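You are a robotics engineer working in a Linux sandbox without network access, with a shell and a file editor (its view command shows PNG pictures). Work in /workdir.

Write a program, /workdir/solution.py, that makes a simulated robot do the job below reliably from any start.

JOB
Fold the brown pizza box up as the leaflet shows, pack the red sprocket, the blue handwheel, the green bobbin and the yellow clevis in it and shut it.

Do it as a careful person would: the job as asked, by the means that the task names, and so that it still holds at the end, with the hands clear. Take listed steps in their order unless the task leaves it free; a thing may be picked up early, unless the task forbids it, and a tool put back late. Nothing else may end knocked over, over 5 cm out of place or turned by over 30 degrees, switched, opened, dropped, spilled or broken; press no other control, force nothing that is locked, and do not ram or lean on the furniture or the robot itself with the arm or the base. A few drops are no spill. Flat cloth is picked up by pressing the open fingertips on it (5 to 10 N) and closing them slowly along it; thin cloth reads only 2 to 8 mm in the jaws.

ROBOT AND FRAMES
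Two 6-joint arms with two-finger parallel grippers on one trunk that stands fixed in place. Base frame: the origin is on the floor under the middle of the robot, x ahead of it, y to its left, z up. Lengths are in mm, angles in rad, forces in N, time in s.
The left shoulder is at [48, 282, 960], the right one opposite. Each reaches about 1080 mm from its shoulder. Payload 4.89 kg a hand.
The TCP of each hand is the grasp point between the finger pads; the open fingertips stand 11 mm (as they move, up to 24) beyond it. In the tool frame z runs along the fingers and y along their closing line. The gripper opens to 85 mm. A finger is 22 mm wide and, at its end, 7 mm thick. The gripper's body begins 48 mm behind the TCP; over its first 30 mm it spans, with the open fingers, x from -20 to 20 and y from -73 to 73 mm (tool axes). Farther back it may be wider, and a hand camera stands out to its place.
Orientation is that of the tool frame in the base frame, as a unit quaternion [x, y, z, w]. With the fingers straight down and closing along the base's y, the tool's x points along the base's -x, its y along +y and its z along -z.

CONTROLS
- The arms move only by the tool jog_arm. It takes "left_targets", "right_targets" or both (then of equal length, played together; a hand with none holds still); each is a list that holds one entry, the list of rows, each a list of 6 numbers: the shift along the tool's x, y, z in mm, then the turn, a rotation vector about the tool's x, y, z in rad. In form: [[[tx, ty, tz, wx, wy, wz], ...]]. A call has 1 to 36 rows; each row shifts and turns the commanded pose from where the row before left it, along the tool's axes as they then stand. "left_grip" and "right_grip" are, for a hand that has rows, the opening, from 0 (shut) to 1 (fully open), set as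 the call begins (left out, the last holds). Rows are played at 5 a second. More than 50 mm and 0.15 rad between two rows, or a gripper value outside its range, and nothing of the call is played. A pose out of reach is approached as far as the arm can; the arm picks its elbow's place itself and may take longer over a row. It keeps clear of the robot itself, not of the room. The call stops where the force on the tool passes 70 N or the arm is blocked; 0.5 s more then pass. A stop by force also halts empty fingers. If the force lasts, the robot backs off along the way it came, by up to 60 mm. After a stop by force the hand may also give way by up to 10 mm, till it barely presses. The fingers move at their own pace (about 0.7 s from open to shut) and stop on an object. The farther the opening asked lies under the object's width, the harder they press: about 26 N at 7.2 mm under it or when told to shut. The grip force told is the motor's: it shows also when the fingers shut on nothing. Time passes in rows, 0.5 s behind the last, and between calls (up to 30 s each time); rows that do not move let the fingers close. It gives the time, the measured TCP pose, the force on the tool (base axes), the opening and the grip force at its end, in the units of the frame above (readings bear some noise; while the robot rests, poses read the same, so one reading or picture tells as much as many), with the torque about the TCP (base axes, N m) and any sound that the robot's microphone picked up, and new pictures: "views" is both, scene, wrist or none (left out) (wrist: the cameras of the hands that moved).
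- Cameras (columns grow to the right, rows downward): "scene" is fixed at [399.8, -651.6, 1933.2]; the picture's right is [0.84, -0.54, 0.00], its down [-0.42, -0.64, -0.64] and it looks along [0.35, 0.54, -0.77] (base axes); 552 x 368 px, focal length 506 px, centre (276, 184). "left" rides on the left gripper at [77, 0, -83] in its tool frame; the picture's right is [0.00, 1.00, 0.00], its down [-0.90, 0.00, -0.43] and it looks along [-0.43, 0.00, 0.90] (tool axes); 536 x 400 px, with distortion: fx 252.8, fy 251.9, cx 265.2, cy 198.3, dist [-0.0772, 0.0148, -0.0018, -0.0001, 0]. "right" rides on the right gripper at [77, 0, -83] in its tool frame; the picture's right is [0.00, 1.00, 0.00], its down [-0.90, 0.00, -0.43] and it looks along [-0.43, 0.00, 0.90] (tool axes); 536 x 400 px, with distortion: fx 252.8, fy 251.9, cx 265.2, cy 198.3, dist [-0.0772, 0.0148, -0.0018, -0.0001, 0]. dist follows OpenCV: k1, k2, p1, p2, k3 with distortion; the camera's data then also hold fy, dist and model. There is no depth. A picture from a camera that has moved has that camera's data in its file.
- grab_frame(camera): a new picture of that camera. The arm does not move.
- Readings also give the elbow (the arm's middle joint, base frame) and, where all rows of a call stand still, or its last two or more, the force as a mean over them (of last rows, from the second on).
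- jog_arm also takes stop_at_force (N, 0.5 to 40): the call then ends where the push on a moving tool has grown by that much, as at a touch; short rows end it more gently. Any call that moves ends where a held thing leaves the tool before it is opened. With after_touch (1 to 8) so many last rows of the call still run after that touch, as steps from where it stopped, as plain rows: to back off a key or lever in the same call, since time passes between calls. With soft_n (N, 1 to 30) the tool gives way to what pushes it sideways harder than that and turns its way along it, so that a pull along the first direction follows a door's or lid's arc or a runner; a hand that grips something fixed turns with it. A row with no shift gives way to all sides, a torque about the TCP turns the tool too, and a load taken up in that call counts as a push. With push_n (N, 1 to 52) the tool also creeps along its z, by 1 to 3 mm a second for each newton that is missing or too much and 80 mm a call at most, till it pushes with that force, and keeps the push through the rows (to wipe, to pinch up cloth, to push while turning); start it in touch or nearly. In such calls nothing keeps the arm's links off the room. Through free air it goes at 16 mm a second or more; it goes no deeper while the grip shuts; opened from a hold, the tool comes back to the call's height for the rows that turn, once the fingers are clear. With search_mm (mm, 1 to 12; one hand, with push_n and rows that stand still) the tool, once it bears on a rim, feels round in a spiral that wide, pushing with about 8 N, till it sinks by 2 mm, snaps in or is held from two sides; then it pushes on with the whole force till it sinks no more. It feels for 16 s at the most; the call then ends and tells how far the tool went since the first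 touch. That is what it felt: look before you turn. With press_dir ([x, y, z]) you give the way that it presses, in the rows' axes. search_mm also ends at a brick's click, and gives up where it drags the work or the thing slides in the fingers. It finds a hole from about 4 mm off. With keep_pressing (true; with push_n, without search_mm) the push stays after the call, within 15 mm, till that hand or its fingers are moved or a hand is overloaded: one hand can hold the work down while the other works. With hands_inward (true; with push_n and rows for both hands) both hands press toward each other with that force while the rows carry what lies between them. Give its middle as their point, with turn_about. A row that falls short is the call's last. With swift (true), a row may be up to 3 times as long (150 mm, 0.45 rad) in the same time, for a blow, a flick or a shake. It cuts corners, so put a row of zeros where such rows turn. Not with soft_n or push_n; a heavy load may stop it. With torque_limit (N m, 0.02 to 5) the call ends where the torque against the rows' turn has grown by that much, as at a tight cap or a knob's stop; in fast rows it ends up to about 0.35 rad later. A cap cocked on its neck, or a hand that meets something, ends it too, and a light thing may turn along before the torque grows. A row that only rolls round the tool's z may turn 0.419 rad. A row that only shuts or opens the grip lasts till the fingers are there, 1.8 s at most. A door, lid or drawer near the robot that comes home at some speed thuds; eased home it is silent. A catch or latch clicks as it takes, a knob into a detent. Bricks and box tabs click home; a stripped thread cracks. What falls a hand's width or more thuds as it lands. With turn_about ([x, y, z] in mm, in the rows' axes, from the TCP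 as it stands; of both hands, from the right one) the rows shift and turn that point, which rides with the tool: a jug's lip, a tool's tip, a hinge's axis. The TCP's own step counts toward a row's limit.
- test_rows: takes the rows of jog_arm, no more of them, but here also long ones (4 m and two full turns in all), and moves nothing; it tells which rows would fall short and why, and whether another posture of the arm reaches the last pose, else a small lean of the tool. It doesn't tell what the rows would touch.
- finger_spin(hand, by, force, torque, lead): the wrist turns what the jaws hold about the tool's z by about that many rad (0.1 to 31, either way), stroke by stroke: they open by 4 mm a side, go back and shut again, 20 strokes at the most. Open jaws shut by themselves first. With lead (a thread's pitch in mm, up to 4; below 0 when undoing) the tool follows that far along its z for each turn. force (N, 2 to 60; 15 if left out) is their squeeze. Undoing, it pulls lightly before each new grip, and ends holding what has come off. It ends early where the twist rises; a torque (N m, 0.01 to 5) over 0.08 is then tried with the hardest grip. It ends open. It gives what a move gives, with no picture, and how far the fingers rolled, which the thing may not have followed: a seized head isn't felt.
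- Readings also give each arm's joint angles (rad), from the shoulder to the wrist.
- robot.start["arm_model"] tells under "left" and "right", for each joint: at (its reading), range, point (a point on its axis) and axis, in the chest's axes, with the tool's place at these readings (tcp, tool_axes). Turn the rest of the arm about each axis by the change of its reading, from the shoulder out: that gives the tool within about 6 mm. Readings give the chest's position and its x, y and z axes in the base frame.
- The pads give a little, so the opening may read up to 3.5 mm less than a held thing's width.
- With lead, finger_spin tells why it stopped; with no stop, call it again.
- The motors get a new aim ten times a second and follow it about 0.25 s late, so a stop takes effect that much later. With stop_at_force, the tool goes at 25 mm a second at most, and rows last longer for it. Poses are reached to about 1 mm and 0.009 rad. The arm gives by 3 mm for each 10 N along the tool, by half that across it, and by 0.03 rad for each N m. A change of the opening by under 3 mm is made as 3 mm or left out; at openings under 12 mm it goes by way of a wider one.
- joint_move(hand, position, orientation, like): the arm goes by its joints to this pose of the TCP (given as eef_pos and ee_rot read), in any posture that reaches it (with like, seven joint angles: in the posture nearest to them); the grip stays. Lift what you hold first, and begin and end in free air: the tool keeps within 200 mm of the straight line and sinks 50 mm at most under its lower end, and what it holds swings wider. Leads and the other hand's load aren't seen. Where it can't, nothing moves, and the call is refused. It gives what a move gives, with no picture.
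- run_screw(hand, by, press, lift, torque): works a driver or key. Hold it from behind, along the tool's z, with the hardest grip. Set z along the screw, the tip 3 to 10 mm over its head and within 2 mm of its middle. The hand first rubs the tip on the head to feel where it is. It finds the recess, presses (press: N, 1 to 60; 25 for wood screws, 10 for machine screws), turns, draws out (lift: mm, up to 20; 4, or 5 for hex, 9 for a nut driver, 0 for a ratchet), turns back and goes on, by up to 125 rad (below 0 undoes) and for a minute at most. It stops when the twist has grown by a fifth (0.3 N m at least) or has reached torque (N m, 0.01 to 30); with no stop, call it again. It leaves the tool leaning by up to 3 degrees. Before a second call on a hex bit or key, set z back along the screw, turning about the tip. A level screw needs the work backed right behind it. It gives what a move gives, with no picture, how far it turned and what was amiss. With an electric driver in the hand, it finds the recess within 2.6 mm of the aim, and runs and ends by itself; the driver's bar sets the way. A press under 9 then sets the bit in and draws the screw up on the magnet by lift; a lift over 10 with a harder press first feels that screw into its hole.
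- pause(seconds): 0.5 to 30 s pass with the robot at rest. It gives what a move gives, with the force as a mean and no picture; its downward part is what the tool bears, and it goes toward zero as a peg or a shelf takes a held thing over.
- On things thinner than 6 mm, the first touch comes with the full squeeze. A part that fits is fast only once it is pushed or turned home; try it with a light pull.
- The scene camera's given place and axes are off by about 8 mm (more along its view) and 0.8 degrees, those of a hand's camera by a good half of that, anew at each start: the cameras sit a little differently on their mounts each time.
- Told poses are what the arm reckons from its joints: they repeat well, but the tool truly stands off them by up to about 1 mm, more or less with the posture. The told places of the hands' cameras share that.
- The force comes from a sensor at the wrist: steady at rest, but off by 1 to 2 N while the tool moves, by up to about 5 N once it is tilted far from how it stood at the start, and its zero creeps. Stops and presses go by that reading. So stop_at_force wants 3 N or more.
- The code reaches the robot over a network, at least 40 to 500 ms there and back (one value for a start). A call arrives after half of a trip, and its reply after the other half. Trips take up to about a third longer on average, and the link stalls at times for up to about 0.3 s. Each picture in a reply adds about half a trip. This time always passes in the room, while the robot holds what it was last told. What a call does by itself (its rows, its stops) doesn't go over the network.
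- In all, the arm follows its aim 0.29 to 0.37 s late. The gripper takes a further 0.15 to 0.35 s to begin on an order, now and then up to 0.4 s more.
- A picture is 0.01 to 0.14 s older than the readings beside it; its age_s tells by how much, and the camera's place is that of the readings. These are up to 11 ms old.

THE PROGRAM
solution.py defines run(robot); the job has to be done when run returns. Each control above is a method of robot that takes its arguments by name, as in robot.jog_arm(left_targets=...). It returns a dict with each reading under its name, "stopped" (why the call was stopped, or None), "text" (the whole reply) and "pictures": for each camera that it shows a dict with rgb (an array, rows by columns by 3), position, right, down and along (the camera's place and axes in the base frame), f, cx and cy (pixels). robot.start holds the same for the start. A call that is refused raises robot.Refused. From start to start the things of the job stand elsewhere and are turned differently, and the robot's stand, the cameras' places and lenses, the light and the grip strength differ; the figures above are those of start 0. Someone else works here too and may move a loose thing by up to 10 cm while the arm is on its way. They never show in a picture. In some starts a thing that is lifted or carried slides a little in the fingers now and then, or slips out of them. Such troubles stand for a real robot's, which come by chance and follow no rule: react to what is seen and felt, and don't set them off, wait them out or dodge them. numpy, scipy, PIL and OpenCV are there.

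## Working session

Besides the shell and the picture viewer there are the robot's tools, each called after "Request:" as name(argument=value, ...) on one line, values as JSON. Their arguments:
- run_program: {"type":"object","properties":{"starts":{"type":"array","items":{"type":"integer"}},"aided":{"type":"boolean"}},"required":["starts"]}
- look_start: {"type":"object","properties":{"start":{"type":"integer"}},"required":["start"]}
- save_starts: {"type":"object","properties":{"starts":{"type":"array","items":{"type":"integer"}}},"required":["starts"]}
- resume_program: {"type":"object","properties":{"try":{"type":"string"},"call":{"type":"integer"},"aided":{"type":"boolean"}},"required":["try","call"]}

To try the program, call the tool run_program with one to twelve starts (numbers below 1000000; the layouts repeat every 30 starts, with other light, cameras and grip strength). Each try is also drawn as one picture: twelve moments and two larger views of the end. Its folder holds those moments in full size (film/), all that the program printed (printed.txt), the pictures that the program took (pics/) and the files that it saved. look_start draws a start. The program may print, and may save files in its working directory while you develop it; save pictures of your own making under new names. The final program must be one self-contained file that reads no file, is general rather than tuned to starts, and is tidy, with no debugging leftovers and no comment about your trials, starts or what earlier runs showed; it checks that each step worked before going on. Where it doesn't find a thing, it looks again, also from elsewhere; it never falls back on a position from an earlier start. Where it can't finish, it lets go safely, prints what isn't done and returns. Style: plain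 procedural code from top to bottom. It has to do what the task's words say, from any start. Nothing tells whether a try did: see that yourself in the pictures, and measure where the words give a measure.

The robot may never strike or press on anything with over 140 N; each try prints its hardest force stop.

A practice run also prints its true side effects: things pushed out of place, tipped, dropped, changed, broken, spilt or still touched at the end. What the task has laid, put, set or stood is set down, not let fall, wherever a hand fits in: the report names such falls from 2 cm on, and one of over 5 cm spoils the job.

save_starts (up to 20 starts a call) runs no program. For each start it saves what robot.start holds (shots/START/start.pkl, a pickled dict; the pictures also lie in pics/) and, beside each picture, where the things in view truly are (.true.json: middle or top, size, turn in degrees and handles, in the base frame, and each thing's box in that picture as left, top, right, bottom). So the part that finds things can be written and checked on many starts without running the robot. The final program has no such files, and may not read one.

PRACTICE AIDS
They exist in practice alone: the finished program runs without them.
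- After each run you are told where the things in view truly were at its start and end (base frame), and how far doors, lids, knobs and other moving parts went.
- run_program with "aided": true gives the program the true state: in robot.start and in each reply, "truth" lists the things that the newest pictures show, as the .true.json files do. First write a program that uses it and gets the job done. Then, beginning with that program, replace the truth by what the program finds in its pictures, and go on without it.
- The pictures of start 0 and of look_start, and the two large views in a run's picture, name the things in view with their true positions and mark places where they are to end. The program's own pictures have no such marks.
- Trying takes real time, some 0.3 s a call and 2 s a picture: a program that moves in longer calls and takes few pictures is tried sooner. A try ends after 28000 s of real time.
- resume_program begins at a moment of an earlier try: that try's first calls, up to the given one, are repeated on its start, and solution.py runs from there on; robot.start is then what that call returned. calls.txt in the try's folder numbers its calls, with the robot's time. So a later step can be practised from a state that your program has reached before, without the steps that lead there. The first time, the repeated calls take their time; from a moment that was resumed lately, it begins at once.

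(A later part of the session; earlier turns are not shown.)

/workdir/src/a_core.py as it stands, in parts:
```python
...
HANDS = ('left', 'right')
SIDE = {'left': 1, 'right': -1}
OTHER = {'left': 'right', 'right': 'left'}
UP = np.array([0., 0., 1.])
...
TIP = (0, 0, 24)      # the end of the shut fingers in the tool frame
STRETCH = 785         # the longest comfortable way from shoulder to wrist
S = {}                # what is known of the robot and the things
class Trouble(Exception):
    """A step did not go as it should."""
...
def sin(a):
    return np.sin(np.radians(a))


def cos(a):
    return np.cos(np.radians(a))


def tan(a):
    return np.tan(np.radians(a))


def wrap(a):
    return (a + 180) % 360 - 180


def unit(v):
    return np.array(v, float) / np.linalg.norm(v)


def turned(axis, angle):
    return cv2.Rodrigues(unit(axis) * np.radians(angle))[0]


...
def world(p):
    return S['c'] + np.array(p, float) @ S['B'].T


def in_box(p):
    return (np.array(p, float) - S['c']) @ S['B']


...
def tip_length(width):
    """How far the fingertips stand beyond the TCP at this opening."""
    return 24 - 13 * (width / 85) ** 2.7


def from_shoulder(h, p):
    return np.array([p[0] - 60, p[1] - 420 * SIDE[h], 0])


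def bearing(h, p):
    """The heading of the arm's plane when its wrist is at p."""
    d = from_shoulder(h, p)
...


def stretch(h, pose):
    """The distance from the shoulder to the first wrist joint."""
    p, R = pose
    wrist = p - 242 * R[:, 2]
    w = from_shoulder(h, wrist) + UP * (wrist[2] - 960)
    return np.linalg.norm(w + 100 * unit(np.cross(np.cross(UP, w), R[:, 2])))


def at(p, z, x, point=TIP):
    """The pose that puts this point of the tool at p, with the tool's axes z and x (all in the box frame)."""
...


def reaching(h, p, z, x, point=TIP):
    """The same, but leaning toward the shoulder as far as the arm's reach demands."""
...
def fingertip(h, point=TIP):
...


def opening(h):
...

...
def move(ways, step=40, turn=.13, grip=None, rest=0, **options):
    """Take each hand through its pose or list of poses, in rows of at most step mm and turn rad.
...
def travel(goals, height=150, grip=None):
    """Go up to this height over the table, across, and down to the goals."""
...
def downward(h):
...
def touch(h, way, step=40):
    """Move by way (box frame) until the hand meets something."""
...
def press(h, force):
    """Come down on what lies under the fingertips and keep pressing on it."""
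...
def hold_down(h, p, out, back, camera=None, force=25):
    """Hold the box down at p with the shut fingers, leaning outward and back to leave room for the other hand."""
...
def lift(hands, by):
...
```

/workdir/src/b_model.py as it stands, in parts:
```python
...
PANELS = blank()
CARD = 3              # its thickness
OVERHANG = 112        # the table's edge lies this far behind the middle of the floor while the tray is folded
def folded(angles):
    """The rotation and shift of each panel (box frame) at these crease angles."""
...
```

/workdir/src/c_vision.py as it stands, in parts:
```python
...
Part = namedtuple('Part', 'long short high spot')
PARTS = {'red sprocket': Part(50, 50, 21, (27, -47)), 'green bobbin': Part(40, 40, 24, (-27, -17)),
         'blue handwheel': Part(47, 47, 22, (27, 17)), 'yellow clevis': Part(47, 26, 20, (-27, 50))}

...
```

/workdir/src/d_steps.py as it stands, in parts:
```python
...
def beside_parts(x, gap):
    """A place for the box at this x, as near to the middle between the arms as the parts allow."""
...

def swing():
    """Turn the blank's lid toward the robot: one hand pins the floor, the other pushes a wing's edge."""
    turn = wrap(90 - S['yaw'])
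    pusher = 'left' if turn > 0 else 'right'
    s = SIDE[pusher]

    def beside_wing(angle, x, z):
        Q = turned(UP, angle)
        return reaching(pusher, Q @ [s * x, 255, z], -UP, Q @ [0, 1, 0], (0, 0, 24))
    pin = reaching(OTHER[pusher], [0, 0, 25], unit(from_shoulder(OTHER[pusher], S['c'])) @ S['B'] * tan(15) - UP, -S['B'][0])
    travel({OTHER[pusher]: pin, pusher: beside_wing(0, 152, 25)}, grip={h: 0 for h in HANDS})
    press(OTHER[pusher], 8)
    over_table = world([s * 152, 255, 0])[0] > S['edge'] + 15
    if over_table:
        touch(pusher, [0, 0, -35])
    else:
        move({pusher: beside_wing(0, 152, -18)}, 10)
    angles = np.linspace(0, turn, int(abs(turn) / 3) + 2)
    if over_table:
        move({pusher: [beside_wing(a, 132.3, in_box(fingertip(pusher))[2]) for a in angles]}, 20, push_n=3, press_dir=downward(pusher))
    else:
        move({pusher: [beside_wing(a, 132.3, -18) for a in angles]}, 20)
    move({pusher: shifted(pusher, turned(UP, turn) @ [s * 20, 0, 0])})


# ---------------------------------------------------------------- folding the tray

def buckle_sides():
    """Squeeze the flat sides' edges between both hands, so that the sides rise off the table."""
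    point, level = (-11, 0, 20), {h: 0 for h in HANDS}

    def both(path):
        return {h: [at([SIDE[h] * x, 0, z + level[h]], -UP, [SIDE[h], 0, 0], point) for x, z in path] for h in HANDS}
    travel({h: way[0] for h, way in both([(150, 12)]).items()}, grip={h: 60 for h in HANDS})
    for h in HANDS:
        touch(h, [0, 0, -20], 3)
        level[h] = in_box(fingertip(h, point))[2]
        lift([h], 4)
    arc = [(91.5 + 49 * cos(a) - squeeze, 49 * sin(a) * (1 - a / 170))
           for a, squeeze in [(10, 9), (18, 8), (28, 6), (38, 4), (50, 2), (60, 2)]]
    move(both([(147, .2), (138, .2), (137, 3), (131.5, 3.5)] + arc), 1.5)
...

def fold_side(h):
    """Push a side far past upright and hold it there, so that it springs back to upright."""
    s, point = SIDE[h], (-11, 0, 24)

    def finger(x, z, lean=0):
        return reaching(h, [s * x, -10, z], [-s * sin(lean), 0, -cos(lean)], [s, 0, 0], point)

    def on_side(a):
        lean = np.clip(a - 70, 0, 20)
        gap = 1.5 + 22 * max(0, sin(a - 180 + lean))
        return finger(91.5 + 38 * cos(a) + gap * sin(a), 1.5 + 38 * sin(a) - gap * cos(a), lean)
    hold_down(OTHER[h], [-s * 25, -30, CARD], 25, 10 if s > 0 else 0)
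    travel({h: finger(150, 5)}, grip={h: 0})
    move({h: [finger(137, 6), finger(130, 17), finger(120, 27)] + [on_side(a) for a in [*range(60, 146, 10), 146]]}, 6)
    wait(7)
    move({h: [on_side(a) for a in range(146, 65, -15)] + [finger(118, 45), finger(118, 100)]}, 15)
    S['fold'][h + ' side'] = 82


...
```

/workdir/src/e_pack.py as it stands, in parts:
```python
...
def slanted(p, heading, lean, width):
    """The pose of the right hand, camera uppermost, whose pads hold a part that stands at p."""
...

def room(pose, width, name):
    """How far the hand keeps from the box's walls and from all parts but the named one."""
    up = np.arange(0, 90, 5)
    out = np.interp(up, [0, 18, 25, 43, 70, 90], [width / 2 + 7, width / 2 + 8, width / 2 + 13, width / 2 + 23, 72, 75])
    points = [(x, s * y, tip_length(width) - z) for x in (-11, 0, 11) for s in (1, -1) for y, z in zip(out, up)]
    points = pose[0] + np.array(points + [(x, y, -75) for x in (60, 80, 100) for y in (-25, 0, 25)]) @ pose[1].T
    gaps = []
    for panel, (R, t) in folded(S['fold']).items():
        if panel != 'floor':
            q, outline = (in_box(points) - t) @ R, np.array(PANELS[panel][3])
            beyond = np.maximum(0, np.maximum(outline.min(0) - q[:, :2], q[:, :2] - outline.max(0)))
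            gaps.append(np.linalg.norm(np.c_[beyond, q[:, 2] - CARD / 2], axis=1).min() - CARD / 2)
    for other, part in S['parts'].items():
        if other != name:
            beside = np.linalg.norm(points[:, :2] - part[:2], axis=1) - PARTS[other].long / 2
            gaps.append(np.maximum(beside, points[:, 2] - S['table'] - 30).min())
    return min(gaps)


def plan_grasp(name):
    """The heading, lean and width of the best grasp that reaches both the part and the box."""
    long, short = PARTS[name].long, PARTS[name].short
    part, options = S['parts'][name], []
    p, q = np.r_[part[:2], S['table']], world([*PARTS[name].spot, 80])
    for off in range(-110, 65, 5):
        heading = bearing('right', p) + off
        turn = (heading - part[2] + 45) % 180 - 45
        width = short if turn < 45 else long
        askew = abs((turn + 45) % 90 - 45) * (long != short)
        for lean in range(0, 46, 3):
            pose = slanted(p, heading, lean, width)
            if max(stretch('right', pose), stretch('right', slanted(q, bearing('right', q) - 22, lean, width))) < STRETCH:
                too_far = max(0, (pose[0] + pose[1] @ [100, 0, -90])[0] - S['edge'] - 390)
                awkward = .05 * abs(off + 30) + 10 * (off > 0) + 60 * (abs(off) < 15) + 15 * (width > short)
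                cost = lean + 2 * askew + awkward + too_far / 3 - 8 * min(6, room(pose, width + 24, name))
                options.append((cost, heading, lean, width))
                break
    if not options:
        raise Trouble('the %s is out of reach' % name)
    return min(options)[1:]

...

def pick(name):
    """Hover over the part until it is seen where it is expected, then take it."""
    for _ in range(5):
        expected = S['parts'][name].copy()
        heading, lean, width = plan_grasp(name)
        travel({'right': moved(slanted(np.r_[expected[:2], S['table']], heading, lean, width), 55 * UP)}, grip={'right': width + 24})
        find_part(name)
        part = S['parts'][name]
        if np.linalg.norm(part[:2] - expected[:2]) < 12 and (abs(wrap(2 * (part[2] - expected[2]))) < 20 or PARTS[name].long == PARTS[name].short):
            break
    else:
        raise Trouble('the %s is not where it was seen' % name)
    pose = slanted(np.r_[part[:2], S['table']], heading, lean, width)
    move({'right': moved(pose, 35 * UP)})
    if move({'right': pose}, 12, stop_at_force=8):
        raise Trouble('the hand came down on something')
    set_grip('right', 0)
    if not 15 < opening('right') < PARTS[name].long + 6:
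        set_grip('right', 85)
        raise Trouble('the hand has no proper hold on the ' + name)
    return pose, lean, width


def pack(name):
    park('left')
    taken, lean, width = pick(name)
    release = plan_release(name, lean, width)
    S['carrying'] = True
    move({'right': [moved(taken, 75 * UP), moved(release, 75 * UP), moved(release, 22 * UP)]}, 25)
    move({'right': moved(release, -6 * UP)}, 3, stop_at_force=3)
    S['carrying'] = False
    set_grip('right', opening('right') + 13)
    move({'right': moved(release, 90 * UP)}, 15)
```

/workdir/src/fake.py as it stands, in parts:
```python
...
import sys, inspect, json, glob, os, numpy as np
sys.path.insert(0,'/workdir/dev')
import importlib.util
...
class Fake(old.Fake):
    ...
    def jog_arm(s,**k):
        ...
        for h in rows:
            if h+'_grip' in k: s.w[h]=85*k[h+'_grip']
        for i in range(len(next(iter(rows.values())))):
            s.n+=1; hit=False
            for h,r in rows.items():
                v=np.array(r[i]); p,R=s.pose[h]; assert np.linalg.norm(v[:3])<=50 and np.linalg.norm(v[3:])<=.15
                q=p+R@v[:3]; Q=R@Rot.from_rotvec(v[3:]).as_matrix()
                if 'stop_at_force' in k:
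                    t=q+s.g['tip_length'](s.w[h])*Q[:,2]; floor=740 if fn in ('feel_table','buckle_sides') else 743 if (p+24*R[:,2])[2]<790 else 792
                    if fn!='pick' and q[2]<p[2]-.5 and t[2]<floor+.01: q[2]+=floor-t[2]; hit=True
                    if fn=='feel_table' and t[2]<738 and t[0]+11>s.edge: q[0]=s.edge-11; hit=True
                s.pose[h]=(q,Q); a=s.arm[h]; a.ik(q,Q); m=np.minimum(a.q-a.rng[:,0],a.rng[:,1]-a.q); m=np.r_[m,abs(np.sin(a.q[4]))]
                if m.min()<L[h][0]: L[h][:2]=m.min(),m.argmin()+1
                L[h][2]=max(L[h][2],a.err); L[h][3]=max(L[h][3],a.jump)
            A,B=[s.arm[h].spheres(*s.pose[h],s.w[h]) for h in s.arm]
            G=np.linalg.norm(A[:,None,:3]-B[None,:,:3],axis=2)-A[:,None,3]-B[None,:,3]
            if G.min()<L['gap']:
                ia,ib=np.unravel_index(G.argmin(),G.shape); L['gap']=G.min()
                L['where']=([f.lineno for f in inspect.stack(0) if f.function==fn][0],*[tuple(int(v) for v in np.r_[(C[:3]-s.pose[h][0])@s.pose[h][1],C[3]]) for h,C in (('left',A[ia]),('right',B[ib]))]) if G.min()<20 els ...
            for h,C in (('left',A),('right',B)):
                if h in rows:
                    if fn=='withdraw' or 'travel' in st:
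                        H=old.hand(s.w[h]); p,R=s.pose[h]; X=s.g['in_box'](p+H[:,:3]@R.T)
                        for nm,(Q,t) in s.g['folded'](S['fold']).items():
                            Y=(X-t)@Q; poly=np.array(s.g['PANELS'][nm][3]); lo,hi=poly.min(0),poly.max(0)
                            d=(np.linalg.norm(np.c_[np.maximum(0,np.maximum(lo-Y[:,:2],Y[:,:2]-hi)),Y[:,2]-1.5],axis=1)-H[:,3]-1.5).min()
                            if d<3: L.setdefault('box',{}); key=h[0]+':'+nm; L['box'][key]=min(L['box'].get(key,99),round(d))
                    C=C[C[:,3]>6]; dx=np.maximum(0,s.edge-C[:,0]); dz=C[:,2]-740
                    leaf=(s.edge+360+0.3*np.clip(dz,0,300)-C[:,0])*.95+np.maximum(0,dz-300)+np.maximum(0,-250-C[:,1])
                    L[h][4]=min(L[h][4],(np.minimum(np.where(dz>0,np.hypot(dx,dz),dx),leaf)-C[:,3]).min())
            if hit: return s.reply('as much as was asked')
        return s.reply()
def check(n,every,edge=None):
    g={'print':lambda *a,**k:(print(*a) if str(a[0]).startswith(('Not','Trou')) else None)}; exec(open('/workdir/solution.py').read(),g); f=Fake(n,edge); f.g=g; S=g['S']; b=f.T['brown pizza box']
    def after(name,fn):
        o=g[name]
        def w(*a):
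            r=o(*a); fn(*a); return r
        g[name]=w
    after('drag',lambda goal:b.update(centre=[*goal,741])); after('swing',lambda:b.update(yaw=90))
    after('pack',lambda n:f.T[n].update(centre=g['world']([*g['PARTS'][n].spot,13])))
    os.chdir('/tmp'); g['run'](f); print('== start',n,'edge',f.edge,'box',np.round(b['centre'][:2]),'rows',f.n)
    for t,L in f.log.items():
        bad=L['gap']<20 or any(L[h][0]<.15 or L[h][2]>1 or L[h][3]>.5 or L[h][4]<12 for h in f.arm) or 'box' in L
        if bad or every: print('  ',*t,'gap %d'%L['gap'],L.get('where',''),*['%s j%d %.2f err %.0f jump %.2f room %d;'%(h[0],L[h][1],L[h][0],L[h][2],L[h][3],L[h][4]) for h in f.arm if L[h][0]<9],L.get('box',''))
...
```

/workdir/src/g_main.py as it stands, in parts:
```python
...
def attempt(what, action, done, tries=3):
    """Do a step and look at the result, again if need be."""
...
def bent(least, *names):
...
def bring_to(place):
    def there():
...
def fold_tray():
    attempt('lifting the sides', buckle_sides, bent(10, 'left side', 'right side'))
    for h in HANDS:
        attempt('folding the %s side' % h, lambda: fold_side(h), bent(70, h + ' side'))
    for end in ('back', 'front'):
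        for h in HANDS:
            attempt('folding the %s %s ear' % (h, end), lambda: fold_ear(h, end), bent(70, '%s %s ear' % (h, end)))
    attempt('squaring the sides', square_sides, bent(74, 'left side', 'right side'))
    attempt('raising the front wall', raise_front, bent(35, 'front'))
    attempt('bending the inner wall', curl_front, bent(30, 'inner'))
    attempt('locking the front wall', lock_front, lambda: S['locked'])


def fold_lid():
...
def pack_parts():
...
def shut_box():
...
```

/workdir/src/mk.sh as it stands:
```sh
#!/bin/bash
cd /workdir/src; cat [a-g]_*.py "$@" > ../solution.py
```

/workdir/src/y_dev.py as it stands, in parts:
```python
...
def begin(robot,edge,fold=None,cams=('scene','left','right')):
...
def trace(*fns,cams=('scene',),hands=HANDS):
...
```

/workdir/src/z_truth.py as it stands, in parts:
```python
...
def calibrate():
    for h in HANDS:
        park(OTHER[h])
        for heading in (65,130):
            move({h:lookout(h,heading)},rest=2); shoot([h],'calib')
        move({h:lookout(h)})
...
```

```bash
cd /workdir/src && python3 - <<'P'
import sys; sys.path.insert(0,'/workdir/dev'); from sub import sub
s=open('d_steps.py').read()
a=s.index("def swing():"); b=s.index("def fold_side(h):")
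s=s[:a]+'''def swing():
    """Turn the blank's lid toward the robot: one hand pins the floor, the other pushes a wing's edge."""
    turn = wrap(90 - S['yaw'])
    pusher = 'left' if turn > 0 else 'right'
    s, along = SIDE[pusher], {'left': 255, 'right': 285}[pusher]

    def spot(angle, x=132.3, z=0):
        return turned(UP, angle) @ [s * x, along, z]

    def beside_wing(angle, x, z):
        return reaching(pusher, spot(angle, x, z), -UP, turned(UP, angle) @ [0, 1, 0])
    pin = reaching(OTHER[pusher], [0, 0, 25], unit(from_shoulder(OTHER[pusher], S['c'])) @ S['B'] * tan(15) - UP, -S['B'][0])
    travel({OTHER[pusher]: pin, pusher: beside_wing(0, 152, 25)}, grip={h: 0 for h in HANDS})
    press(OTHER[pusher], 8)
    angles = np.linspace(0, turn, int(abs(turn) / 2) + 2)
    on_table = [a for a in angles if world(spot(a))[0] > S['edge'] - 8]
    if world(spot(0, 152))[0] > S['edge'] - 18:
        touch(pusher, [0, 0, -45])
        level = in_box(fingertip(pusher))[2]
        move({pusher: S['aim'][pusher]}, rest=3, push_n=8, press_dir=downward(pusher))
        move({pusher: [beside_wing(a, 132.3, level - 2.5) for a in on_table or [0]]}, 20, push_n=8, press_dir=downward(pusher))
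    else:
        move({pusher: beside_wing(0, 152, -18)}, 10)
    move({pusher: [beside_wing(a, 132.3, -18) for a in angles[len(on_table):]] + [beside_wing(turn, 152, -18)]}, 20)


# ---------------------------------------------------------------- folding the tray

def buckle_side(h):
    """Push against a flat side's edge and lead it upward, so that the side rises off the table."""
    s, point = SIDE[h], (-11, 0, 20)

    def finger(x, z):
        return at([s * x, 0, z], -UP, [s, 0, 0], point)
    hold_down(OTHER[h], [-s * 25, -10, CARD], 25, 10 if s > 0 else 0, force=35)
    travel({h: finger(150, 12)}, grip={h: 60})
    touch(h, [0, 0, -20], 3)
    level = in_box(fingertip(h, point))[2]
    lift([h], 4)
    arc = [(91.5 + 49 * cos(a) - squeeze, 49 * sin(a) * (1 - a / 170))
           for a, squeeze in [(10, 9), (18, 8), (28, 6), (38, 4), (50, 2), (60, 2)]]
    move({h: [finger(x, z + level) for x, z in [(147, .2), (138, .2), (137, 3), (131.5, 3.5)] + arc]}, 1.5)
    move({h: finger(150, 22 + level)}, 6, rest=1)
    S['fold'][h + ' side'] = 24


'''+s[b:]
open('d_steps.py','w').write(s)
sub('g_main.py',"""    attempt('lifting the sides', buckle_sides, bent(10, 'left side', 'right side'))
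    for h in HANDS:
""","""    for h in HANDS:
        attempt('lifting the %s side' % h, lambda: buckle_side(h), bent(12, h + ' side'))
""")
sub('a_core.py','''def stretch(h, pose):
    """The distance from the shoulder to the first wrist joint."""
    p, R = pose
    wrist = p - 242 * R[:, 2]
    w = from_shoulder(h, wrist) + UP * (wrist[2] - 960)
    return np.linalg.norm(w + 100 * unit(np.cross(np.cross(UP, w), R[:, 2])))
''','''def wrist_joints(h, pose):
    """Where the wrist's last and middle joints lie."""
    p, R = pose
    last = p - 242 * R[:, 2]
    return last, last + 100 * unit(np.cross(np.cross(UP, from_shoulder(h, last)), R[:, 2]))


def stretch(h, pose):
    """The distance from the shoulder to the wrist."""
    middle = wrist_joints(h, pose)[1]
    return np.hypot(np.linalg.norm(from_shoulder(h, middle)), middle[2] - 960)
''')
sub('c_vision.py',"""Part(50, 50, 21, (27, -47)), 'green bobbin': Part(40, 40, 24, (-27, -17)),
         'blue handwheel': Part(47, 47, 22, (27, 17)), 'yellow clevis': Part(47, 26, 20, (-27, 50))}""","""Part(50, 50, 21, (31, -45)), 'blue handwheel': Part(47, 47, 22, (31, 16)),
         'green bobbin': Part(40, 40, 24, (-34, -36)), 'yellow clevis': Part(47, 26, 20, (-36, 24))}""")
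s=open('e_pack.py').read()
a=s.index("def room("); b=s.index("def pick(")
s=s[:a]+'''def room(pose, width, name):
    """How far the right hand and its wrist keep from the box's walls and from all parts but the named one."""
    up = np.arange(0, 90, 5)
    out = np.interp(up, [0, 18, 25, 43, 70, 90], [width / 2 + 7, width / 2 + 8, width / 2 + 13, width / 2 + 23, 72, 75])
    hand = [(x, s * y, tip_length(width) - z) for x in (-11, 0, 11) for s in (1, -1) for y, z in zip(out, up)]
    last, middle = wrist_joints('right', pose)
    points = np.vstack([pose[0] + np.array(hand + [(80, 0, -92), (-10, 0, -110), (0, 0, -170)]) @ pose[1].T,
                        np.linspace(last, last + 1.2 * (middle - last), 4)])
    radii, gaps = np.r_[np.zeros(len(hand)), 26, [52] * 6], []
    for panel, (R, t) in folded(S['fold']).items():
        if panel != 'floor':
            q, outline = (in_box(points) - t) @ R, np.array(PANELS[panel][3])
            beyond = np.maximum(0, np.maximum(outline.min(0) - q[:, :2], q[:, :2] - outline.max(0)))
            gaps.append(np.linalg.norm(np.c_[beyond, q[:, 2] - CARD / 2], axis=1) - CARD / 2)
    for other, part in S['parts'].items():
        if other != name:
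            beside = np.linalg.norm(points[:, :2] - part[:2], axis=1) - PARTS[other].long / 2
            gaps.append(np.maximum(beside, points[:, 2] - S['table'] - 30))
    return (np.array(gaps) - radii).min()


def least_lean(p, heading, width, least=0):
    """The least lean at which the right hand reaches p, or None."""
    return next((lean for lean in range(least, 49, 3) if stretch('right', slanted(p, heading, lean, width)) < STRETCH), None)


def plan_grasp(name):
    """The heading, lean and width of the best grasp; it leans as much as the way to the box will need."""
    long, short = PARTS[name].long, PARTS[name].short
    part, options = S['parts'][name], []
    p, q = np.r_[part[:2], S['table']], world([*PARTS[name].spot, 40])
    for off in range(-110, 65, 5):
        heading = bearing('right', p) + off
        turn = (heading - part[2] + 45) % 180 - 45
        width = short if turn < 45 else long
        askew = abs((turn + 45) % 90 - 45) * (long != short)
        lean = least_lean(p, heading, width, least_lean(q, bearing('right', q) - 22, width) or 0)
        if lean is not None:
            pose = slanted(p, heading, lean, width)
            too_far = max(0, (pose[0] + pose[1] @ [100, 0, -90])[0] - S['edge'] - 430)
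            awkward = .05 * abs(off + 30) + 25 * (off > 0) + 90 * (abs(off) < 15) + 15 * (width > short)
            options.append((lean + 2 * askew + awkward + too_far - 8 * min(6, room(pose, width + 24, name)), heading, lean, width))
    if not options:
        raise Trouble('the %s is out of reach' % name)
    return min(options)[1:]


def plan_release(name, lean, width):
    """The pose that sets the part down at its spot in the box, or near it if another part lies there.

    A hand that leans far is set up to 15 degrees straighter, so that its wrist keeps off the lid.
    """
    def pose_at(spot):
        q = world([*spot, CARD])
        heading = bearing('right', q) - 22
        return slanted(q, heading, least_lean(q, heading, width, max(lean - 15, min(lean, 24))) or lean, width)

    def cost(spot):
        gaps = [np.linalg.norm(world([*spot, 0])[:2] - part[:2]) - (PARTS[other].long + PARTS[name].long) / 2
                for other, part in S['parts'].items() if other != name]
        return np.linalg.norm(np.subtract(spot, PARTS[name].spot)) - 30 * min(4, room(pose_at(spot), width + 10, name), *gaps)
    nearby = [np.add(PARTS[name].spot, (x, y)) for x in (-3, 0, 3) for y in (-3, 0, 3)]
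    return pose_at(min(nearby + [(x, y) for x in range(-48, 49, 12) for y in range(-48, 55, 12)], key=cost))


'''+s[b:]
s=s.replace("opening('right') + 13","opening('right') + 11")
open('e_pack.py','w').write(s)
sub('fake.py',"fn in ('feel_table','buckle_sides')","(fn in ('feel_table','buckle_side','swing') and 'press' not in st)")
sub('fake.py',"s.edge+360+","s.edge+440+")
sub('fake.py',"""if fn=='withdraw' or 'travel' in st:
                        H=old.hand(s.w[h]); p,R=s.pose[h]; X=s.g['in_box'](p+H[:,:3]@R.T)""","""if fn in ('withdraw','pack','pick') or 'travel' in st:
                        H=C; X=s.g['in_box'](C[:,:3])""")
P
./mk.sh z_truth.py; (python3 fake.py 4 5 > /tmp/f1.txt &  python3 fake.py 11 23 > /tmp/f2.txt; wait); cat /tmp/f1.txt /tmp/f2.txt | grep -v "locking\|curl_front\|raise_front" | cut -c1-200; grep -n "43\.. s grab\|42\.. s grab" ../runs/035_start4/calls.txt; grep -n "grab" ../runs/035_start5/calls.txt | sed -n 12,17p | tr '\n' ' '
```

```text
== start 4 edge 680 box [792. 170.] rows 3036
   folding the right front ear fold_ear gap 19 (485, (-7, -119, -242, 42), (0, 0, -188, 42)) l j3 0.56 err 0 jump 0.19 room 39; r j3 0.79 err 0 jump 0.25 room 23; {'l:right side': 1, 'l:right front ea
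   folding the right front ear withdraw gap 9 (352, (84, -5, -94, 19), (0, -56, -58, 9)) l j3 0.51 err 0 jump 0.15 room 141; r j3 0.79 err 0 jump 0.09 room 62; 
   packing the red sprocket pack gap 233  r j6 0.28 err 0 jump 0.12 room 25; {'r:floor': -4}
   packing the blue handwheel pack gap 224  r j6 0.31 err 0 jump 0.06 room 32; {'r:floor': -3}
   packing the green bobbin pack gap 278  r j6 0.27 err 0 jump 0.04 room 31; {'r:floor': -3, 'r:right side': 3}
   packing the yellow clevis pack gap 276  r j6 0.31 err 0 jump 0.08 room 38; {'r:floor': -1, 'r:right side': 3}
== start 5 edge 584 box [745 170] rows 3069
   packing the red sprocket pack gap 224  r j6 0.31 err 0 jump 0.14 room 31; {'r:floor': -3}
   packing the blue handwheel pack gap 214  r j6 0.31 err 0 jump 0.07 room 37; {'r:floor': -1}
   packing the green bobbin pack gap 281  r j6 0.31 err 0 jump 0.13 room 37; {'r:floor': -1}
   packing the yellow clevis pack gap 304  r j6 0.30 err 0 jump 0.12 room 28; {'r:right wing': -10, 'r:right side': -8, 'r:floor': -2}
== start 11 edge 584 box [745. 222.] rows 3170
   packing the red sprocket pack gap 236  r j6 0.29 err 0 jump 0.15 room 25; {'r:floor': -4}
   packing the blue handwheel pack gap 228  r j6 0.31 err 0 jump 0.11 room 32; {'r:floor': -3}
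   packing the green bobbin pack gap 282  r j6 0.19 err 0 jump 0.12 room 34; {'r:floor': -3}
   packing the yellow clevis pack gap 266  r j6 0.31 err 0 jump 0.05 room 38; {'r:floor': -1}
== start 23 edge 680 box [792. 170.] rows 3038
   folding the right front ear fold_ear gap 19 (485, (-7, -119, -242, 42), (0, 0, -188, 42)) l j3 0.56 err 0 jump 0.19 room 39; r j3 0.79 err 0 jump 0.25 room 23; {'l:right side': 1, 'l:right front ea
   folding the right front ear withdraw gap 9 (352, (84, -6, -94, 19), (0, -56, -58, 9)) l j3 0.51 err 0 jump 0.15 room 141; r j3 0.79 err 0 jump 0.09 room 62; 
   packing the red sprocket pack gap 233  r j6 0.28 err 0 jump 0.09 room 25; {'r:floor': -4}
   packing the blue handwheel pack gap 224  r j6 0.31 err 0 jump 0.09 room 32; {'r:floor': -3}
   packing the green bobbin pack gap 277  r j6 0.31 err 0 jump 0.05 room 32; {'r:floor': -3}
   packing the yellow clevis pack gap 302  r j6 0.29 err 0 jump 0.12 room 28; {'r:right wing': -11, 'r:right side': -8, 'r:floor': -2}
21:21 43.3 s grab_frame
22:22 43.4 s grab_frame
44:44 90.0 s grab_frame 46:46 93.5 s grab_frame 50:50 103.8 s grab_frame 52:52 107.2 s grab_frame 65:65 141.5 s grab_frame 66:66 141.8 s grab_frame 
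```

```bash
cd /workdir/src && python3 - <<'P'
import sys; sys.path.insert(0,'/workdir/dev'); from sub import sub
sub('e_pack.py',"range(-110, 65, 5)","range(-120, -14, 5)")
sub('e_pack.py',".05 * abs(off + 30) + 25 * (off > 0) + 90 * (abs(off) < 15) + 15 * (width > short)",".05 * abs(off + 30) + 15 * (width > short)")
sub('e_pack.py',"lean + 2 * askew + awkward","lean + 1.5 * askew + awkward")
sub('fake.py',"for nm,(Q,t) in s.g['folded'](S['fold']).items():\n","for nm,(Q,t) in list(s.g['folded'](S['fold']).items())[1:]:\n")
sub('fake.py',"    after('pack',","    o=g['plan_grasp']; g['plan_grasp']=lambda n:(every and print(n,np.round(o(n))),o(n))[1]\n    after('pack',")
P
./mk.sh z_truth.py; (python3 fake.py -v 5 17 > /tmp/f1.txt &  python3 fake.py -v 23 10 > /tmp/f2.txt; wait); cat /tmp/f1.txt /tmp/f2.txt | grep "==\|^[a-z]\|packing.*{" | cut -c1-200
cat > /tmp/r.py <<'P'
def run(robot):
    begin(robot,688.4); trace('swing',cams=('scene',))
    attempt('turning the blank', swing, lambda: abs(wrap(S['yaw'] - 90)) < 5)
    globals()['move']=plain_move
    bring_to(beside_parts(S['edge'] + OVERHANG, 200))
    calibrate(); fold_tray(); fold_lid(); pack_parts(); shut_box()
plain_move=move
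P
./mk.sh z_truth.py y_dev.py /tmp/r.py
```

```text
red sprocket [-15.  24.  50.]
blue handwheel [-22.   9.  47.]
green bobbin [-26.   9.  40.]
yellow clevis [ 3. 48. 47.]
== start 5 edge 584 box [745 170] rows 3018
   packing the yellow clevis pack gap 304  r j6 0.13 err 0 jump 0.09 room 27; {'r:right wing': -10, 'r:right side': -8}
red sprocket [-37.  24.  50.]
blue handwheel [-8. 36. 47.]
green bobbin [-33.  12.  40.]
yellow clevis [-129.    0.   26.]
== start 17 edge 639 box [751. 170.] rows 2996
red sprocket [-32.  36.  50.]
blue handwheel [-23.  21.  47.]
green bobbin [-23.  21.  40.]
== start 23 edge 680 box [792. 170.] rows 2689
red sprocket [-39.  21.  50.]
blue handwheel [-25.   9.  47.]
green bobbin [-36.   9.  40.]
yellow clevis [-13.  12.  47.]
== start 10 edge 629 box [741. 170.] rows 3049
```

Request:
resume_program(try="035_start4", call=22, aided=true)

```text
start 4: the program ran to its end; ended at 990 s after 378 calls; force stops 0; side effects: none; picture: runs/036_start4/film.png
truly, at the start (base frame, mm): brown pizza box middle [815.0, 321.0, 741.0], turned 172.0 degrees; red sprocket middle [768.0, -124.0, 750.0], turned 124.0 degrees; brown pizza box inside top [815.0, 320.0, 743.0], turned 172.0 degrees; blue handwheel middle [879.0, -164.0, 751.0], turned -131.0 degrees; green bobbin middle [979.0, -115.0, 752.0], turned 154.0 degrees; yellow clevis middle [827.0, -283.0, 750.0], turned -98.0 degrees; brown pizza box right back ear middle [684.0, 218.0, 741.0], turned to 0.0 degrees (shut 90.0, open 0.0); brown pizza box right side middle [700.0, 338.0, 741.0], turned to 0.0 degrees (shut 90.0, open 0.0); brown pizza box right lid wing middle [677.0, 98.0, 741.0], turned to 0.0 degrees (shut 90.0, open 0.0); brown pizza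 box back wall middle [798.0, 201.0, 741.0], turned to -0.0 degrees (shut 90.0, open 0.0); brown pizza box lid middle [782.0, 86.0, 741.0], turned to 0.0 degrees (shut 90.0, open 0.0); brown pizza box right front ear middle [718.0, 459.0, 741.0], turned to -0.0 degrees (shut 90.0, open 0.0); brown pizza box front wall middle [832.0, 441.0, 741.0], turned to -0.0 degrees (shut 90.0, open 0.0); brown pizza box left back ear middle [913.0, 186.0, 741.0], turned to 0.0 degrees (shut 90.0, open 0.0); brown pizza box lid flap middle [767.0, -24.0, 741.0], turned to 0.0 degrees (shut 90.0, open 0.0); brown pizza box left side middle [930.0, 305.0, 741.0], turned to 0.0 degrees (shut 90.0, open 0.0)
truly, at the end (base frame, mm): brown pizza box right lid wing middle [813.0, 261.0, 771.0], turned to 87.8 degrees (shut 90.0, open 0.0); brown pizza box left lid wing middle [814.0, 86.0, 771.0], turned to 87.8 degrees (shut 90.0, open 0.0); brown pizza box right side middle [815.0, 265.0, 766.0], turned to 89.5 degrees (shut 90.0, open 0.0); brown pizza box left side middle [816.0, 82.0, 766.0], turned to 89.5 degrees (shut 90.0, open 0.0); brown pizza box lid middle [810.0, 174.0, 790.0], turned to 90.6 degrees (shut 90.0, open 0.0); brown pizza box back wall middle [719.0, 173.0, 766.0], turned to 89.7 degrees (shut 90.0, open 0.0); brown pizza box wall top middle [909.0, 174.0, 790.0], turned to 92.3 degrees (shut 90.0, open 0.0); brown pizza box lid flap middle [902.0, 174.0, 769.0], turned to 89.5 degrees (shut 90.0, open 0.0); brown pizza box inner wall middle [905.0, 174.0, 766.0], turned to 86.8 degrees (shut 90.0, open 0.0); brown pizza box front wall middle [912.0, 175.0, 766.0], turned to 89.4 degrees (shut 90.0, open 0.0)
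truly, parts that move: brown pizza box right back ear turns from 90 (shut) to 0 (open) degrees: 0 at the start, -9.7 to 141.6 on the way, 89.6 at the end; brown pizza box right side turns from 90 (shut) to 0 (open) degrees: 0 at the start, 0 to 139.2 on the way, 89.5 at the end; brown pizza box right lid wing turns from 90 (shut) to 0 (open) degrees: 0 at the start, -1.1 to 118.1 on the way, 87.8 at the end; brown pizza box back wall turns from 90 (shut) to 0 (open) degrees: -0 at the start, -3.5 to 90.5 on the way, 89.7 at the end; brown pizza box lid turns from 90 (shut) to 0 (open) degrees: 0 at the start, -6.9 to 90.6 on the way, 90.6 at the end; brown pizza box right front ear turns from 90 (shut) to 0 (open) degrees: -0 at the start, -9.8 to 144.2 on the way, 89.6 at the end; brown pizza box front wall turns from 90 (shut) to 0 (open) degrees: -0 at the start, -0 to 90.9 on the way, 89.4 at the end; brown pizza box left back ear turns from 90 (shut) to 0 (open) degrees: 0 at the start, -11.5 to 142.2 on the way, 89.6 at the end
0 l [ 1 -1  5] F[0 1 7] w0 r [265 186 -18] F[0 0 0] w0  {'lw': -1, 'ls': 1, 'box': [-1, 1, 1, 152]} 
 1   72s turning the blank: [805.0, 304.0] 152.0 {}
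L420 l [ 0 -1  5] F[0 0 2] w0 r [-152  285   25] F[0 0 0] w0  {'box': [0, 0, 1, 152]} 
L420 l [ 0 -1  5] F[1 0 9] w0 r [-152  285   25] F[0 0 0] w0  {} 
L424 l [ 0 -1  5] F[1 0 9] w0 r [-151  286    0] F[ 0 -1  1] w0  {} 
L426 l [ 0 -1  5] F[0 0 8] w0 r [-152  285    1] F[1 2 8] w0  {} 
L427 l [0 0 5] F[2 0 6] w0 r [-33 312   1] F[-6 -1  9] w0  {'box': [0, 1, 1, 133]} 
L430 l [ 0 -1  6] F[ 1 -1  7] w0 r [182 268 -18] F[0 0 0] w0  {'rw': 1, 'lid': -7, 'box': [-1, 3, 1, 90]} 
 2   99s turning the blank: [805.0, 301.0] 90.0 {}
 3  119s sliding the box: [804.0, 178.0] 91.0 {'lid': -6}
 4  136s sliding the box: [802.0, 171.0] 91.0 {}
 9  195s lifting the left side: [804.0, 169.0] 91.0 {'ls': 28}
10  225s folding the left side: [804.0, 169.0] 91.0 {'ls': 82}
11  257s lifting the right side: [805.0, 172.0] 91.0 {'rs': 20}
12  288s folding the right side: [806.0, 173.0] 91.0 {'rs': 82}
13  321s folding the left back ear: [806.0, 173.0] 91.0 {'lbe': 83, 'ls': 75}
14  355s folding the right back ear: [806.0, 173.0] 91.0 {'rbe': 83, 'rs': 74}
15  396s folding the left front ear: [806.0, 173.0] 91.0 {'ls': 80, 'lfe': 85}
16  431s folding the right front ear: [807.0, 173.0] 91.0 {'rs': 81, 'rfe': 86}
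17  444s squaring the sides: [807.0, 173.0] 91.0 {'rs': 83, 'ls': 82}
18  493s raising the front wall: [806.0, 172.0] 90.0 {'front': 50}
19  529s bending the inner wall: [807.0, 171.0] 90.0 {'inner': 44}
20  602s locking the front wall: [806.0, 172.0] 91.0 {'rs': 90, 'ls': 90, 'top': 93, 'rfe': 90, 'lfe': 90, 'inner': 86, 'front': 89}
21  643s raising the back wall: [807.0, 172.0] 90.0 {'rw': -1, 'lw': 2, 'lbe': 85, 'lid': -1, 'back': 34}
22  688s folding the left wing: [807.0, 171.0] 90.0 {'lw': 69}
23  733s folding the right wing: [808.0, 172.0] 90.0 {'rw': 68}
24  772s folding the flap: [809.0, 172.0] 90.0 {'back': 33, 'flap': 68}
26  803s packing the red sprocket: [809.0, 172.0] 90.0 {}
28  834s packing the blue handwheel: [809.0, 172.0] 90.0 {}
31  868s packing the green bobbin: [809.0, 172.0] 90.0 {}
33  898s packing the yellow clevis: [809.0, 172.0] 90.0 {}
34  941s lowering the lid: [812.0, 174.0] 90.0 {'lw': 87, 'rw': 87, 'lid': 64, 'flap': 65, 'lbe': 90, 'rbe': 90, 'back': 90}
35  969s tucking the flap in: [816.0, 174.0] 91.0 {'lid': 80, 'flap': 96}
36  989s pressing the lid home: [816.0, 174.0] 91.0 {'lid': 91}
```

```bash
cd /workdir && head -8 runs/036_start4/printed.txt | cut -c1-170; grep -n "s jog_arm" runs/036_start4/calls.txt | head -12 | tr '\n' ' '
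```

```text
 0   43s resume: [804.0, 305.0] 173.0 {}
L420 l [ 1 -1  5] F[-1  0  2] w0 r [-154  284   25] F[ 0 -2  0] w0  {'rw': 0, 'ls': 0, 'front': 0, 'back': 0, 'rs': 0, 'top': 0, 'lid': 0, 'lbe': 0, 'lfe': 0, 'flap': 0, 
L420 l [ 1 -1  5] F[1 0 7] w0 r [-154  284   25] F[ 0 -1  0] w0  {} 
L424 l [ 1 -1  5] F[0 0 7] w0 r [-153  285    3] F[ 0 -1  1] w0  {} 
L426 l [ 1 -1  5] F[0 0 8] w0 r [-154  284    3] F[1 0 8] w0  {} 
L427 l [ 1 -1  5] F[1 0 7] w0 r [ 78 304   4] F[0 0 0] w0  {'lw': 0, 'box': [2, 1, 1, 162]} 
L430 l [ 1 -1  5] F[0 1 7] w0 r [265 186 -18] F[0 0 0] w0  {'lw': -1, 'ls': 1, 'box': [-1, 1, 1, 152]} 
 1   72s turning the blank: [805.0, 304.0] 152.0 {}
1:1 2.4 s jog_arm 6:6 7.5 s jog_arm 7:7 15.6 s jog_arm 8:8 17.2 s jog_arm 9:9 19.6 s jog_arm 10:10 24.5 s jog_arm 11:11 26.1 s jog_arm 14:14 28.3 s jog_arm 15:15 32.2 s jog_arm 16:16 34.2 s jog_arm 17:17 35.5 s jog_arm 18:18 37.1 s jog_arm 
```

```bash
cd /workdir/src && python3 - <<'P'
import sys; sys.path.insert(0,'/workdir/dev'); from sub import sub
sub('d_steps.py',"""        move({pusher: S['aim'][pusher]}, rest=3, push_n=8, press_dir=downward(pusher))
        move({pusher: [beside_wing(a, 132.3, level - 2.5) for a in on_table or [0]]}, 20, push_n=8, press_dir=downward(pusher))
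""","""        move({pusher: S['aim'][pusher]}, rest=3, push_n=10, press_dir=downward(pusher))
        for i in range(0, len(on_table), 6):
            level = in_box(S['aim'][pusher][0] + S['aim'][pusher][1] @ TIP)[2]
            move({pusher: [beside_wing(a, 132.3, level) for a in on_table[i:i + 6]]}, 7, push_n=10, press_dir=downward(pusher))
""")
sub('d_steps.py',"        level = in_box(fingertip(pusher))[2]\n","")
sub('e_pack.py',"""    return next((lean for lean in range(least, 49, 3) if stretch('right', slanted(p, heading, lean, width)) < STRETCH), None)""",
"""    for lean in range(least, 55, 3):
        if stretch('right', slanted(p, heading, lean, width)) < STRETCH + np.clip(lean - 15, 0, 28):
            return lean""")
P
cat > /tmp/r.py <<'P'
def run(robot):
    begin(robot,688.4); trace('swing',cams=('scene',))
    attempt('turning the blank', swing, lambda: abs(wrap(S['yaw'] - 90)) < 5,1)
P
./mk.sh z_truth.py;  (python3 fake.py -v 5 > /tmp/f1.txt &  python3 fake.py -v 23 > /tmp/f2.txt; wait); cat /tmp/f1.txt /tmp/f2.txt | grep "==\|^[a-zT]\|packing.*{\|clevis" | cut -c1-200; ./mk.sh z_truth.py y_dev.py /tmp/r.py
```

```text
red sprocket [-15.  21.  50.]
blue handwheel [-22.   9.  47.]
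green bobbin [-26.   9.  40.]
yellow clevis [-12.  42.  47.]
== start 5 edge 584 box [745 170] rows 3023
   packing the yellow clevis park gap 154  l j7 0.99 err 0 jump 0.06 room 269; 
   packing the yellow clevis pick gap 337  r j3 0.32 err 0 jump 0.11 room 25; 
   packing the yellow clevis pack gap 282  r j6 0.31 err 0 jump 0.15 room 29; {'r:right wing': -3}
   packing the yellow clevis withdraw gap 117  l j7 0.99 err 0 jump 0.02 room 269; r j6 0.31 err 0 jump 0.11 room 163; 
red sprocket [-32.  30.  50.]
blue handwheel [-23.  18.  47.]
green bobbin [-23.  18.  40.]
yellow clevis [-9. 39. 26.]
== start 23 edge 680 box [792. 170.] rows 3012
   packing the yellow clevis park gap 154  l j7 0.99 err 0 jump 0.06 room 269; 
   packing the yellow clevis pick gap 337  r j6 0.16 err 0 jump 0.12 room 29; 
   packing the yellow clevis pack gap 286  r j6 0.16 err 0 jump 0.08 room 32; {'r:right side': 1}
   packing the yellow clevis withdraw gap 117  l j7 0.99 err 0 jump 0.02 room 269; r j6 0.31 err 0 jump 0.11 room 165; 
```

Request:
resume_program(try="035_start4", call=22, aided=true)

```text
start 4: the program ran to its end; ended at 79 s after 26 calls; force stops 0; side effects: none; picture: runs/037_start4/film.png
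truly, at the start (base frame, mm): brown pizza box middle [815.0, 321.0, 741.0], turned 172.0 degrees; red sprocket middle [768.0, -124.0, 750.0], turned 124.0 degrees; brown pizza box inside top [815.0, 320.0, 743.0], turned 172.0 degrees; blue handwheel middle [879.0, -164.0, 751.0], turned -131.0 degrees; green bobbin middle [979.0, -115.0, 752.0], turned 154.0 degrees; yellow clevis middle [827.0, -283.0, 750.0], turned -98.0 degrees; brown pizza box right back ear middle [684.0, 218.0, 741.0], turned to 0.0 degrees (shut 90.0, open 0.0); brown pizza box right side middle [700.0, 338.0, 741.0], turned to 0.0 degrees (shut 90.0, open 0.0); brown pizza box right lid wing middle [677.0, 98.0, 741.0], turned to 0.0 degrees (shut 90.0, open 0.0); brown pizza box back wall middle [798.0, 201.0, 741.0], turned to -0.0 degrees (shut 90.0, open 0.0); brown pizza box lid middle [782.0, 86.0, 741.0], turned to 0.0 degrees (shut 90.0, open 0.0); brown pizza box right front ear middle [718.0, 459.0, 741.0], turned to -0.0 degrees (shut 90.0, open 0.0); brown pizza box front wall middle [832.0, 441.0, 741.0], turned to -0.0 degrees (shut 90.0, open 0.0); brown pizza box left back ear middle [913.0, 186.0, 741.0], turned to 0.0 degrees (shut 90.0, open 0.0); brown pizza box lid flap middle [767.0, -24.0, 741.0], turned to 0.0 degrees (shut 90.0, open 0.0); brown pizza box left side middle [930.0, 305.0, 741.0], turned to 0.0 degrees (shut 90.0, open 0.0)
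truly, at the end (base frame, mm): brown pizza box middle [802.0, 304.0, 742.0], turned 90.0 degrees; red sprocket middle [768.0, -124.0, 750.0], turned 124.0 degrees; brown pizza box inside top [801.0, 304.0, 743.0], turned 90.0 degrees; blue handwheel middle [879.0, -164.0, 751.0], turned -131.0 degrees; green bobbin middle [979.0, -115.0, 752.0], turned 154.0 degrees; yellow clevis middle [827.0, -283.0, 750.0], turned -98.0 degrees; brown pizza box left side middle [803.0, 188.0, 742.0], turned to 0.0 degrees (shut 90.0, open 0.0); brown pizza box right side middle [802.0, 420.0, 742.0], turned to 1.3 degrees (shut 90.0, open 0.0); brown pizza box left back ear middle [682.0, 187.0, 742.0], turned to 0.0 degrees (shut 90.0, open 0.0); brown pizza box back wall middle [681.0, 303.0, 741.0], turned to -1.5 degrees (shut 90.0, open 0.0); brown pizza box right back ear middle [681.0, 419.0, 743.0], turned to 0.0 degrees (shut 90.0, open 0.0); brown pizza box front wall middle [924.0, 304.0, 742.0], turned to 0.2 degrees (shut 90.0, open 0.0); brown pizza box left front ear middle [925.0, 188.0, 742.0], turned to 0.1 degrees (shut 90.0, open 0.0); brown pizza box right front ear middle [924.0, 420.0, 742.0], turned to 0.1 degrees (shut 90.0, open 0.0); brown pizza box wall top middle [952.0, 304.0, 742.0], turned to -0.0 degrees (shut 90.0, open 0.0); brown pizza box inner wall middle [979.0, 304.0, 742.0], turned to 0.0 degrees (shut 90.0, open 0.0)
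truly, parts that move: brown pizza box right back ear turns from 90 (shut) to 0 (open) degrees: 0 at the start, 0 to 0 on the way, 0 at the end; brown pizza box right side turns from 90 (shut) to 0 (open) degrees: 0 at the start, 0 to 1.3 on the way, 1.3 at the end; brown pizza box right lid wing turns from 90 (shut) to 0 (open) degrees: 0 at the start, 0 to 0 on the way, 0 at the end; brown pizza box back wall turns from 90 (shut) to 0 (open) degrees: -0 at the start, -1.5 to -0 on the way, -1.5 at the end; brown pizza box lid turns from 90 (shut) to 0 (open) degrees: 0 at the start, -7.5 to 0 on the way, -7.5 at the end; brown pizza box right front ear turns from 90 (shut) to 0 (open) degrees: -0 at the start, -0 to 0.1 on the way, 0.1 at the end; brown pizza box front wall turns from 90 (shut) to 0 (open) degrees: -0 at the start, -0 to 0.2 on the way, 0.2 at the end; brown pizza box left back ear turns from 90 (shut) to 0 (open) degrees: 0 at the start, 0 to 0 on the way, 0 at the end
 0   43s resume: [804.0, 305.0] 173.0 {}
L420 l [ 0 -1  5] F[-1  0  3] w0 r [-153  285   25] F[ 0 -1  0] w0  {'rw': 0, 'ls': 0, 'front': 0, 'back': 0, 'rs': 0, 'top': 0, 'lid': 0, 'lbe': 0, 'lfe': 0, 'flap': 0, 'rbe': 0, 'rfe': 0, 'box': [0, 0, 1, 173]} 
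L420 l [ 0 -1  5] F[1 0 9] w0 r [-153  285   25] F[ 0 -1  0] w0  {} 
L424 l [ 0 -1  5] F[0 0 7] w0 r [-152  285    3] F[ 0 -1  1] w0  {} 
L425 l [ 0 -1  5] F[-1  0  8] w0 r [-153  285    3] F[ 2  1 10] w0  {} 
L428 l [ 1 -1  5] F[0 0 7] w0 r [-83 303   1] F[-4 -1  6] w0  {'box': [2, 0, 1, 163]} 
L428 l [ 1 -1  5] F[0 0 7] w0 r [-20 313   1] F[-7  0  9] w0  {'box': [3, 1, 1, 152]} 
L428 l [ 1 -1  5] F[0 0 7] w0 r [ 45 312   1] F[-7  1  9] w0  {'box': [4, 1, 1, 140]} 
L428 l [ 1 -1  5] F[0 0 7] w0 r [ 78 304   0] F[-7  2  8] w0  {'box': [4, 1, 1, 134]} 
L431 l [ 0 -2  6] F[ 0 -1  8] w0 r [266 186 -19] F[ 0 -1  0] w0  {'rw': 1, 'ls': 1, 'lid': -8, 'box': [1, 1, 1, 90]} 
 1   79s turning the blank: [802.0, 304.0] 90.0 {}
```

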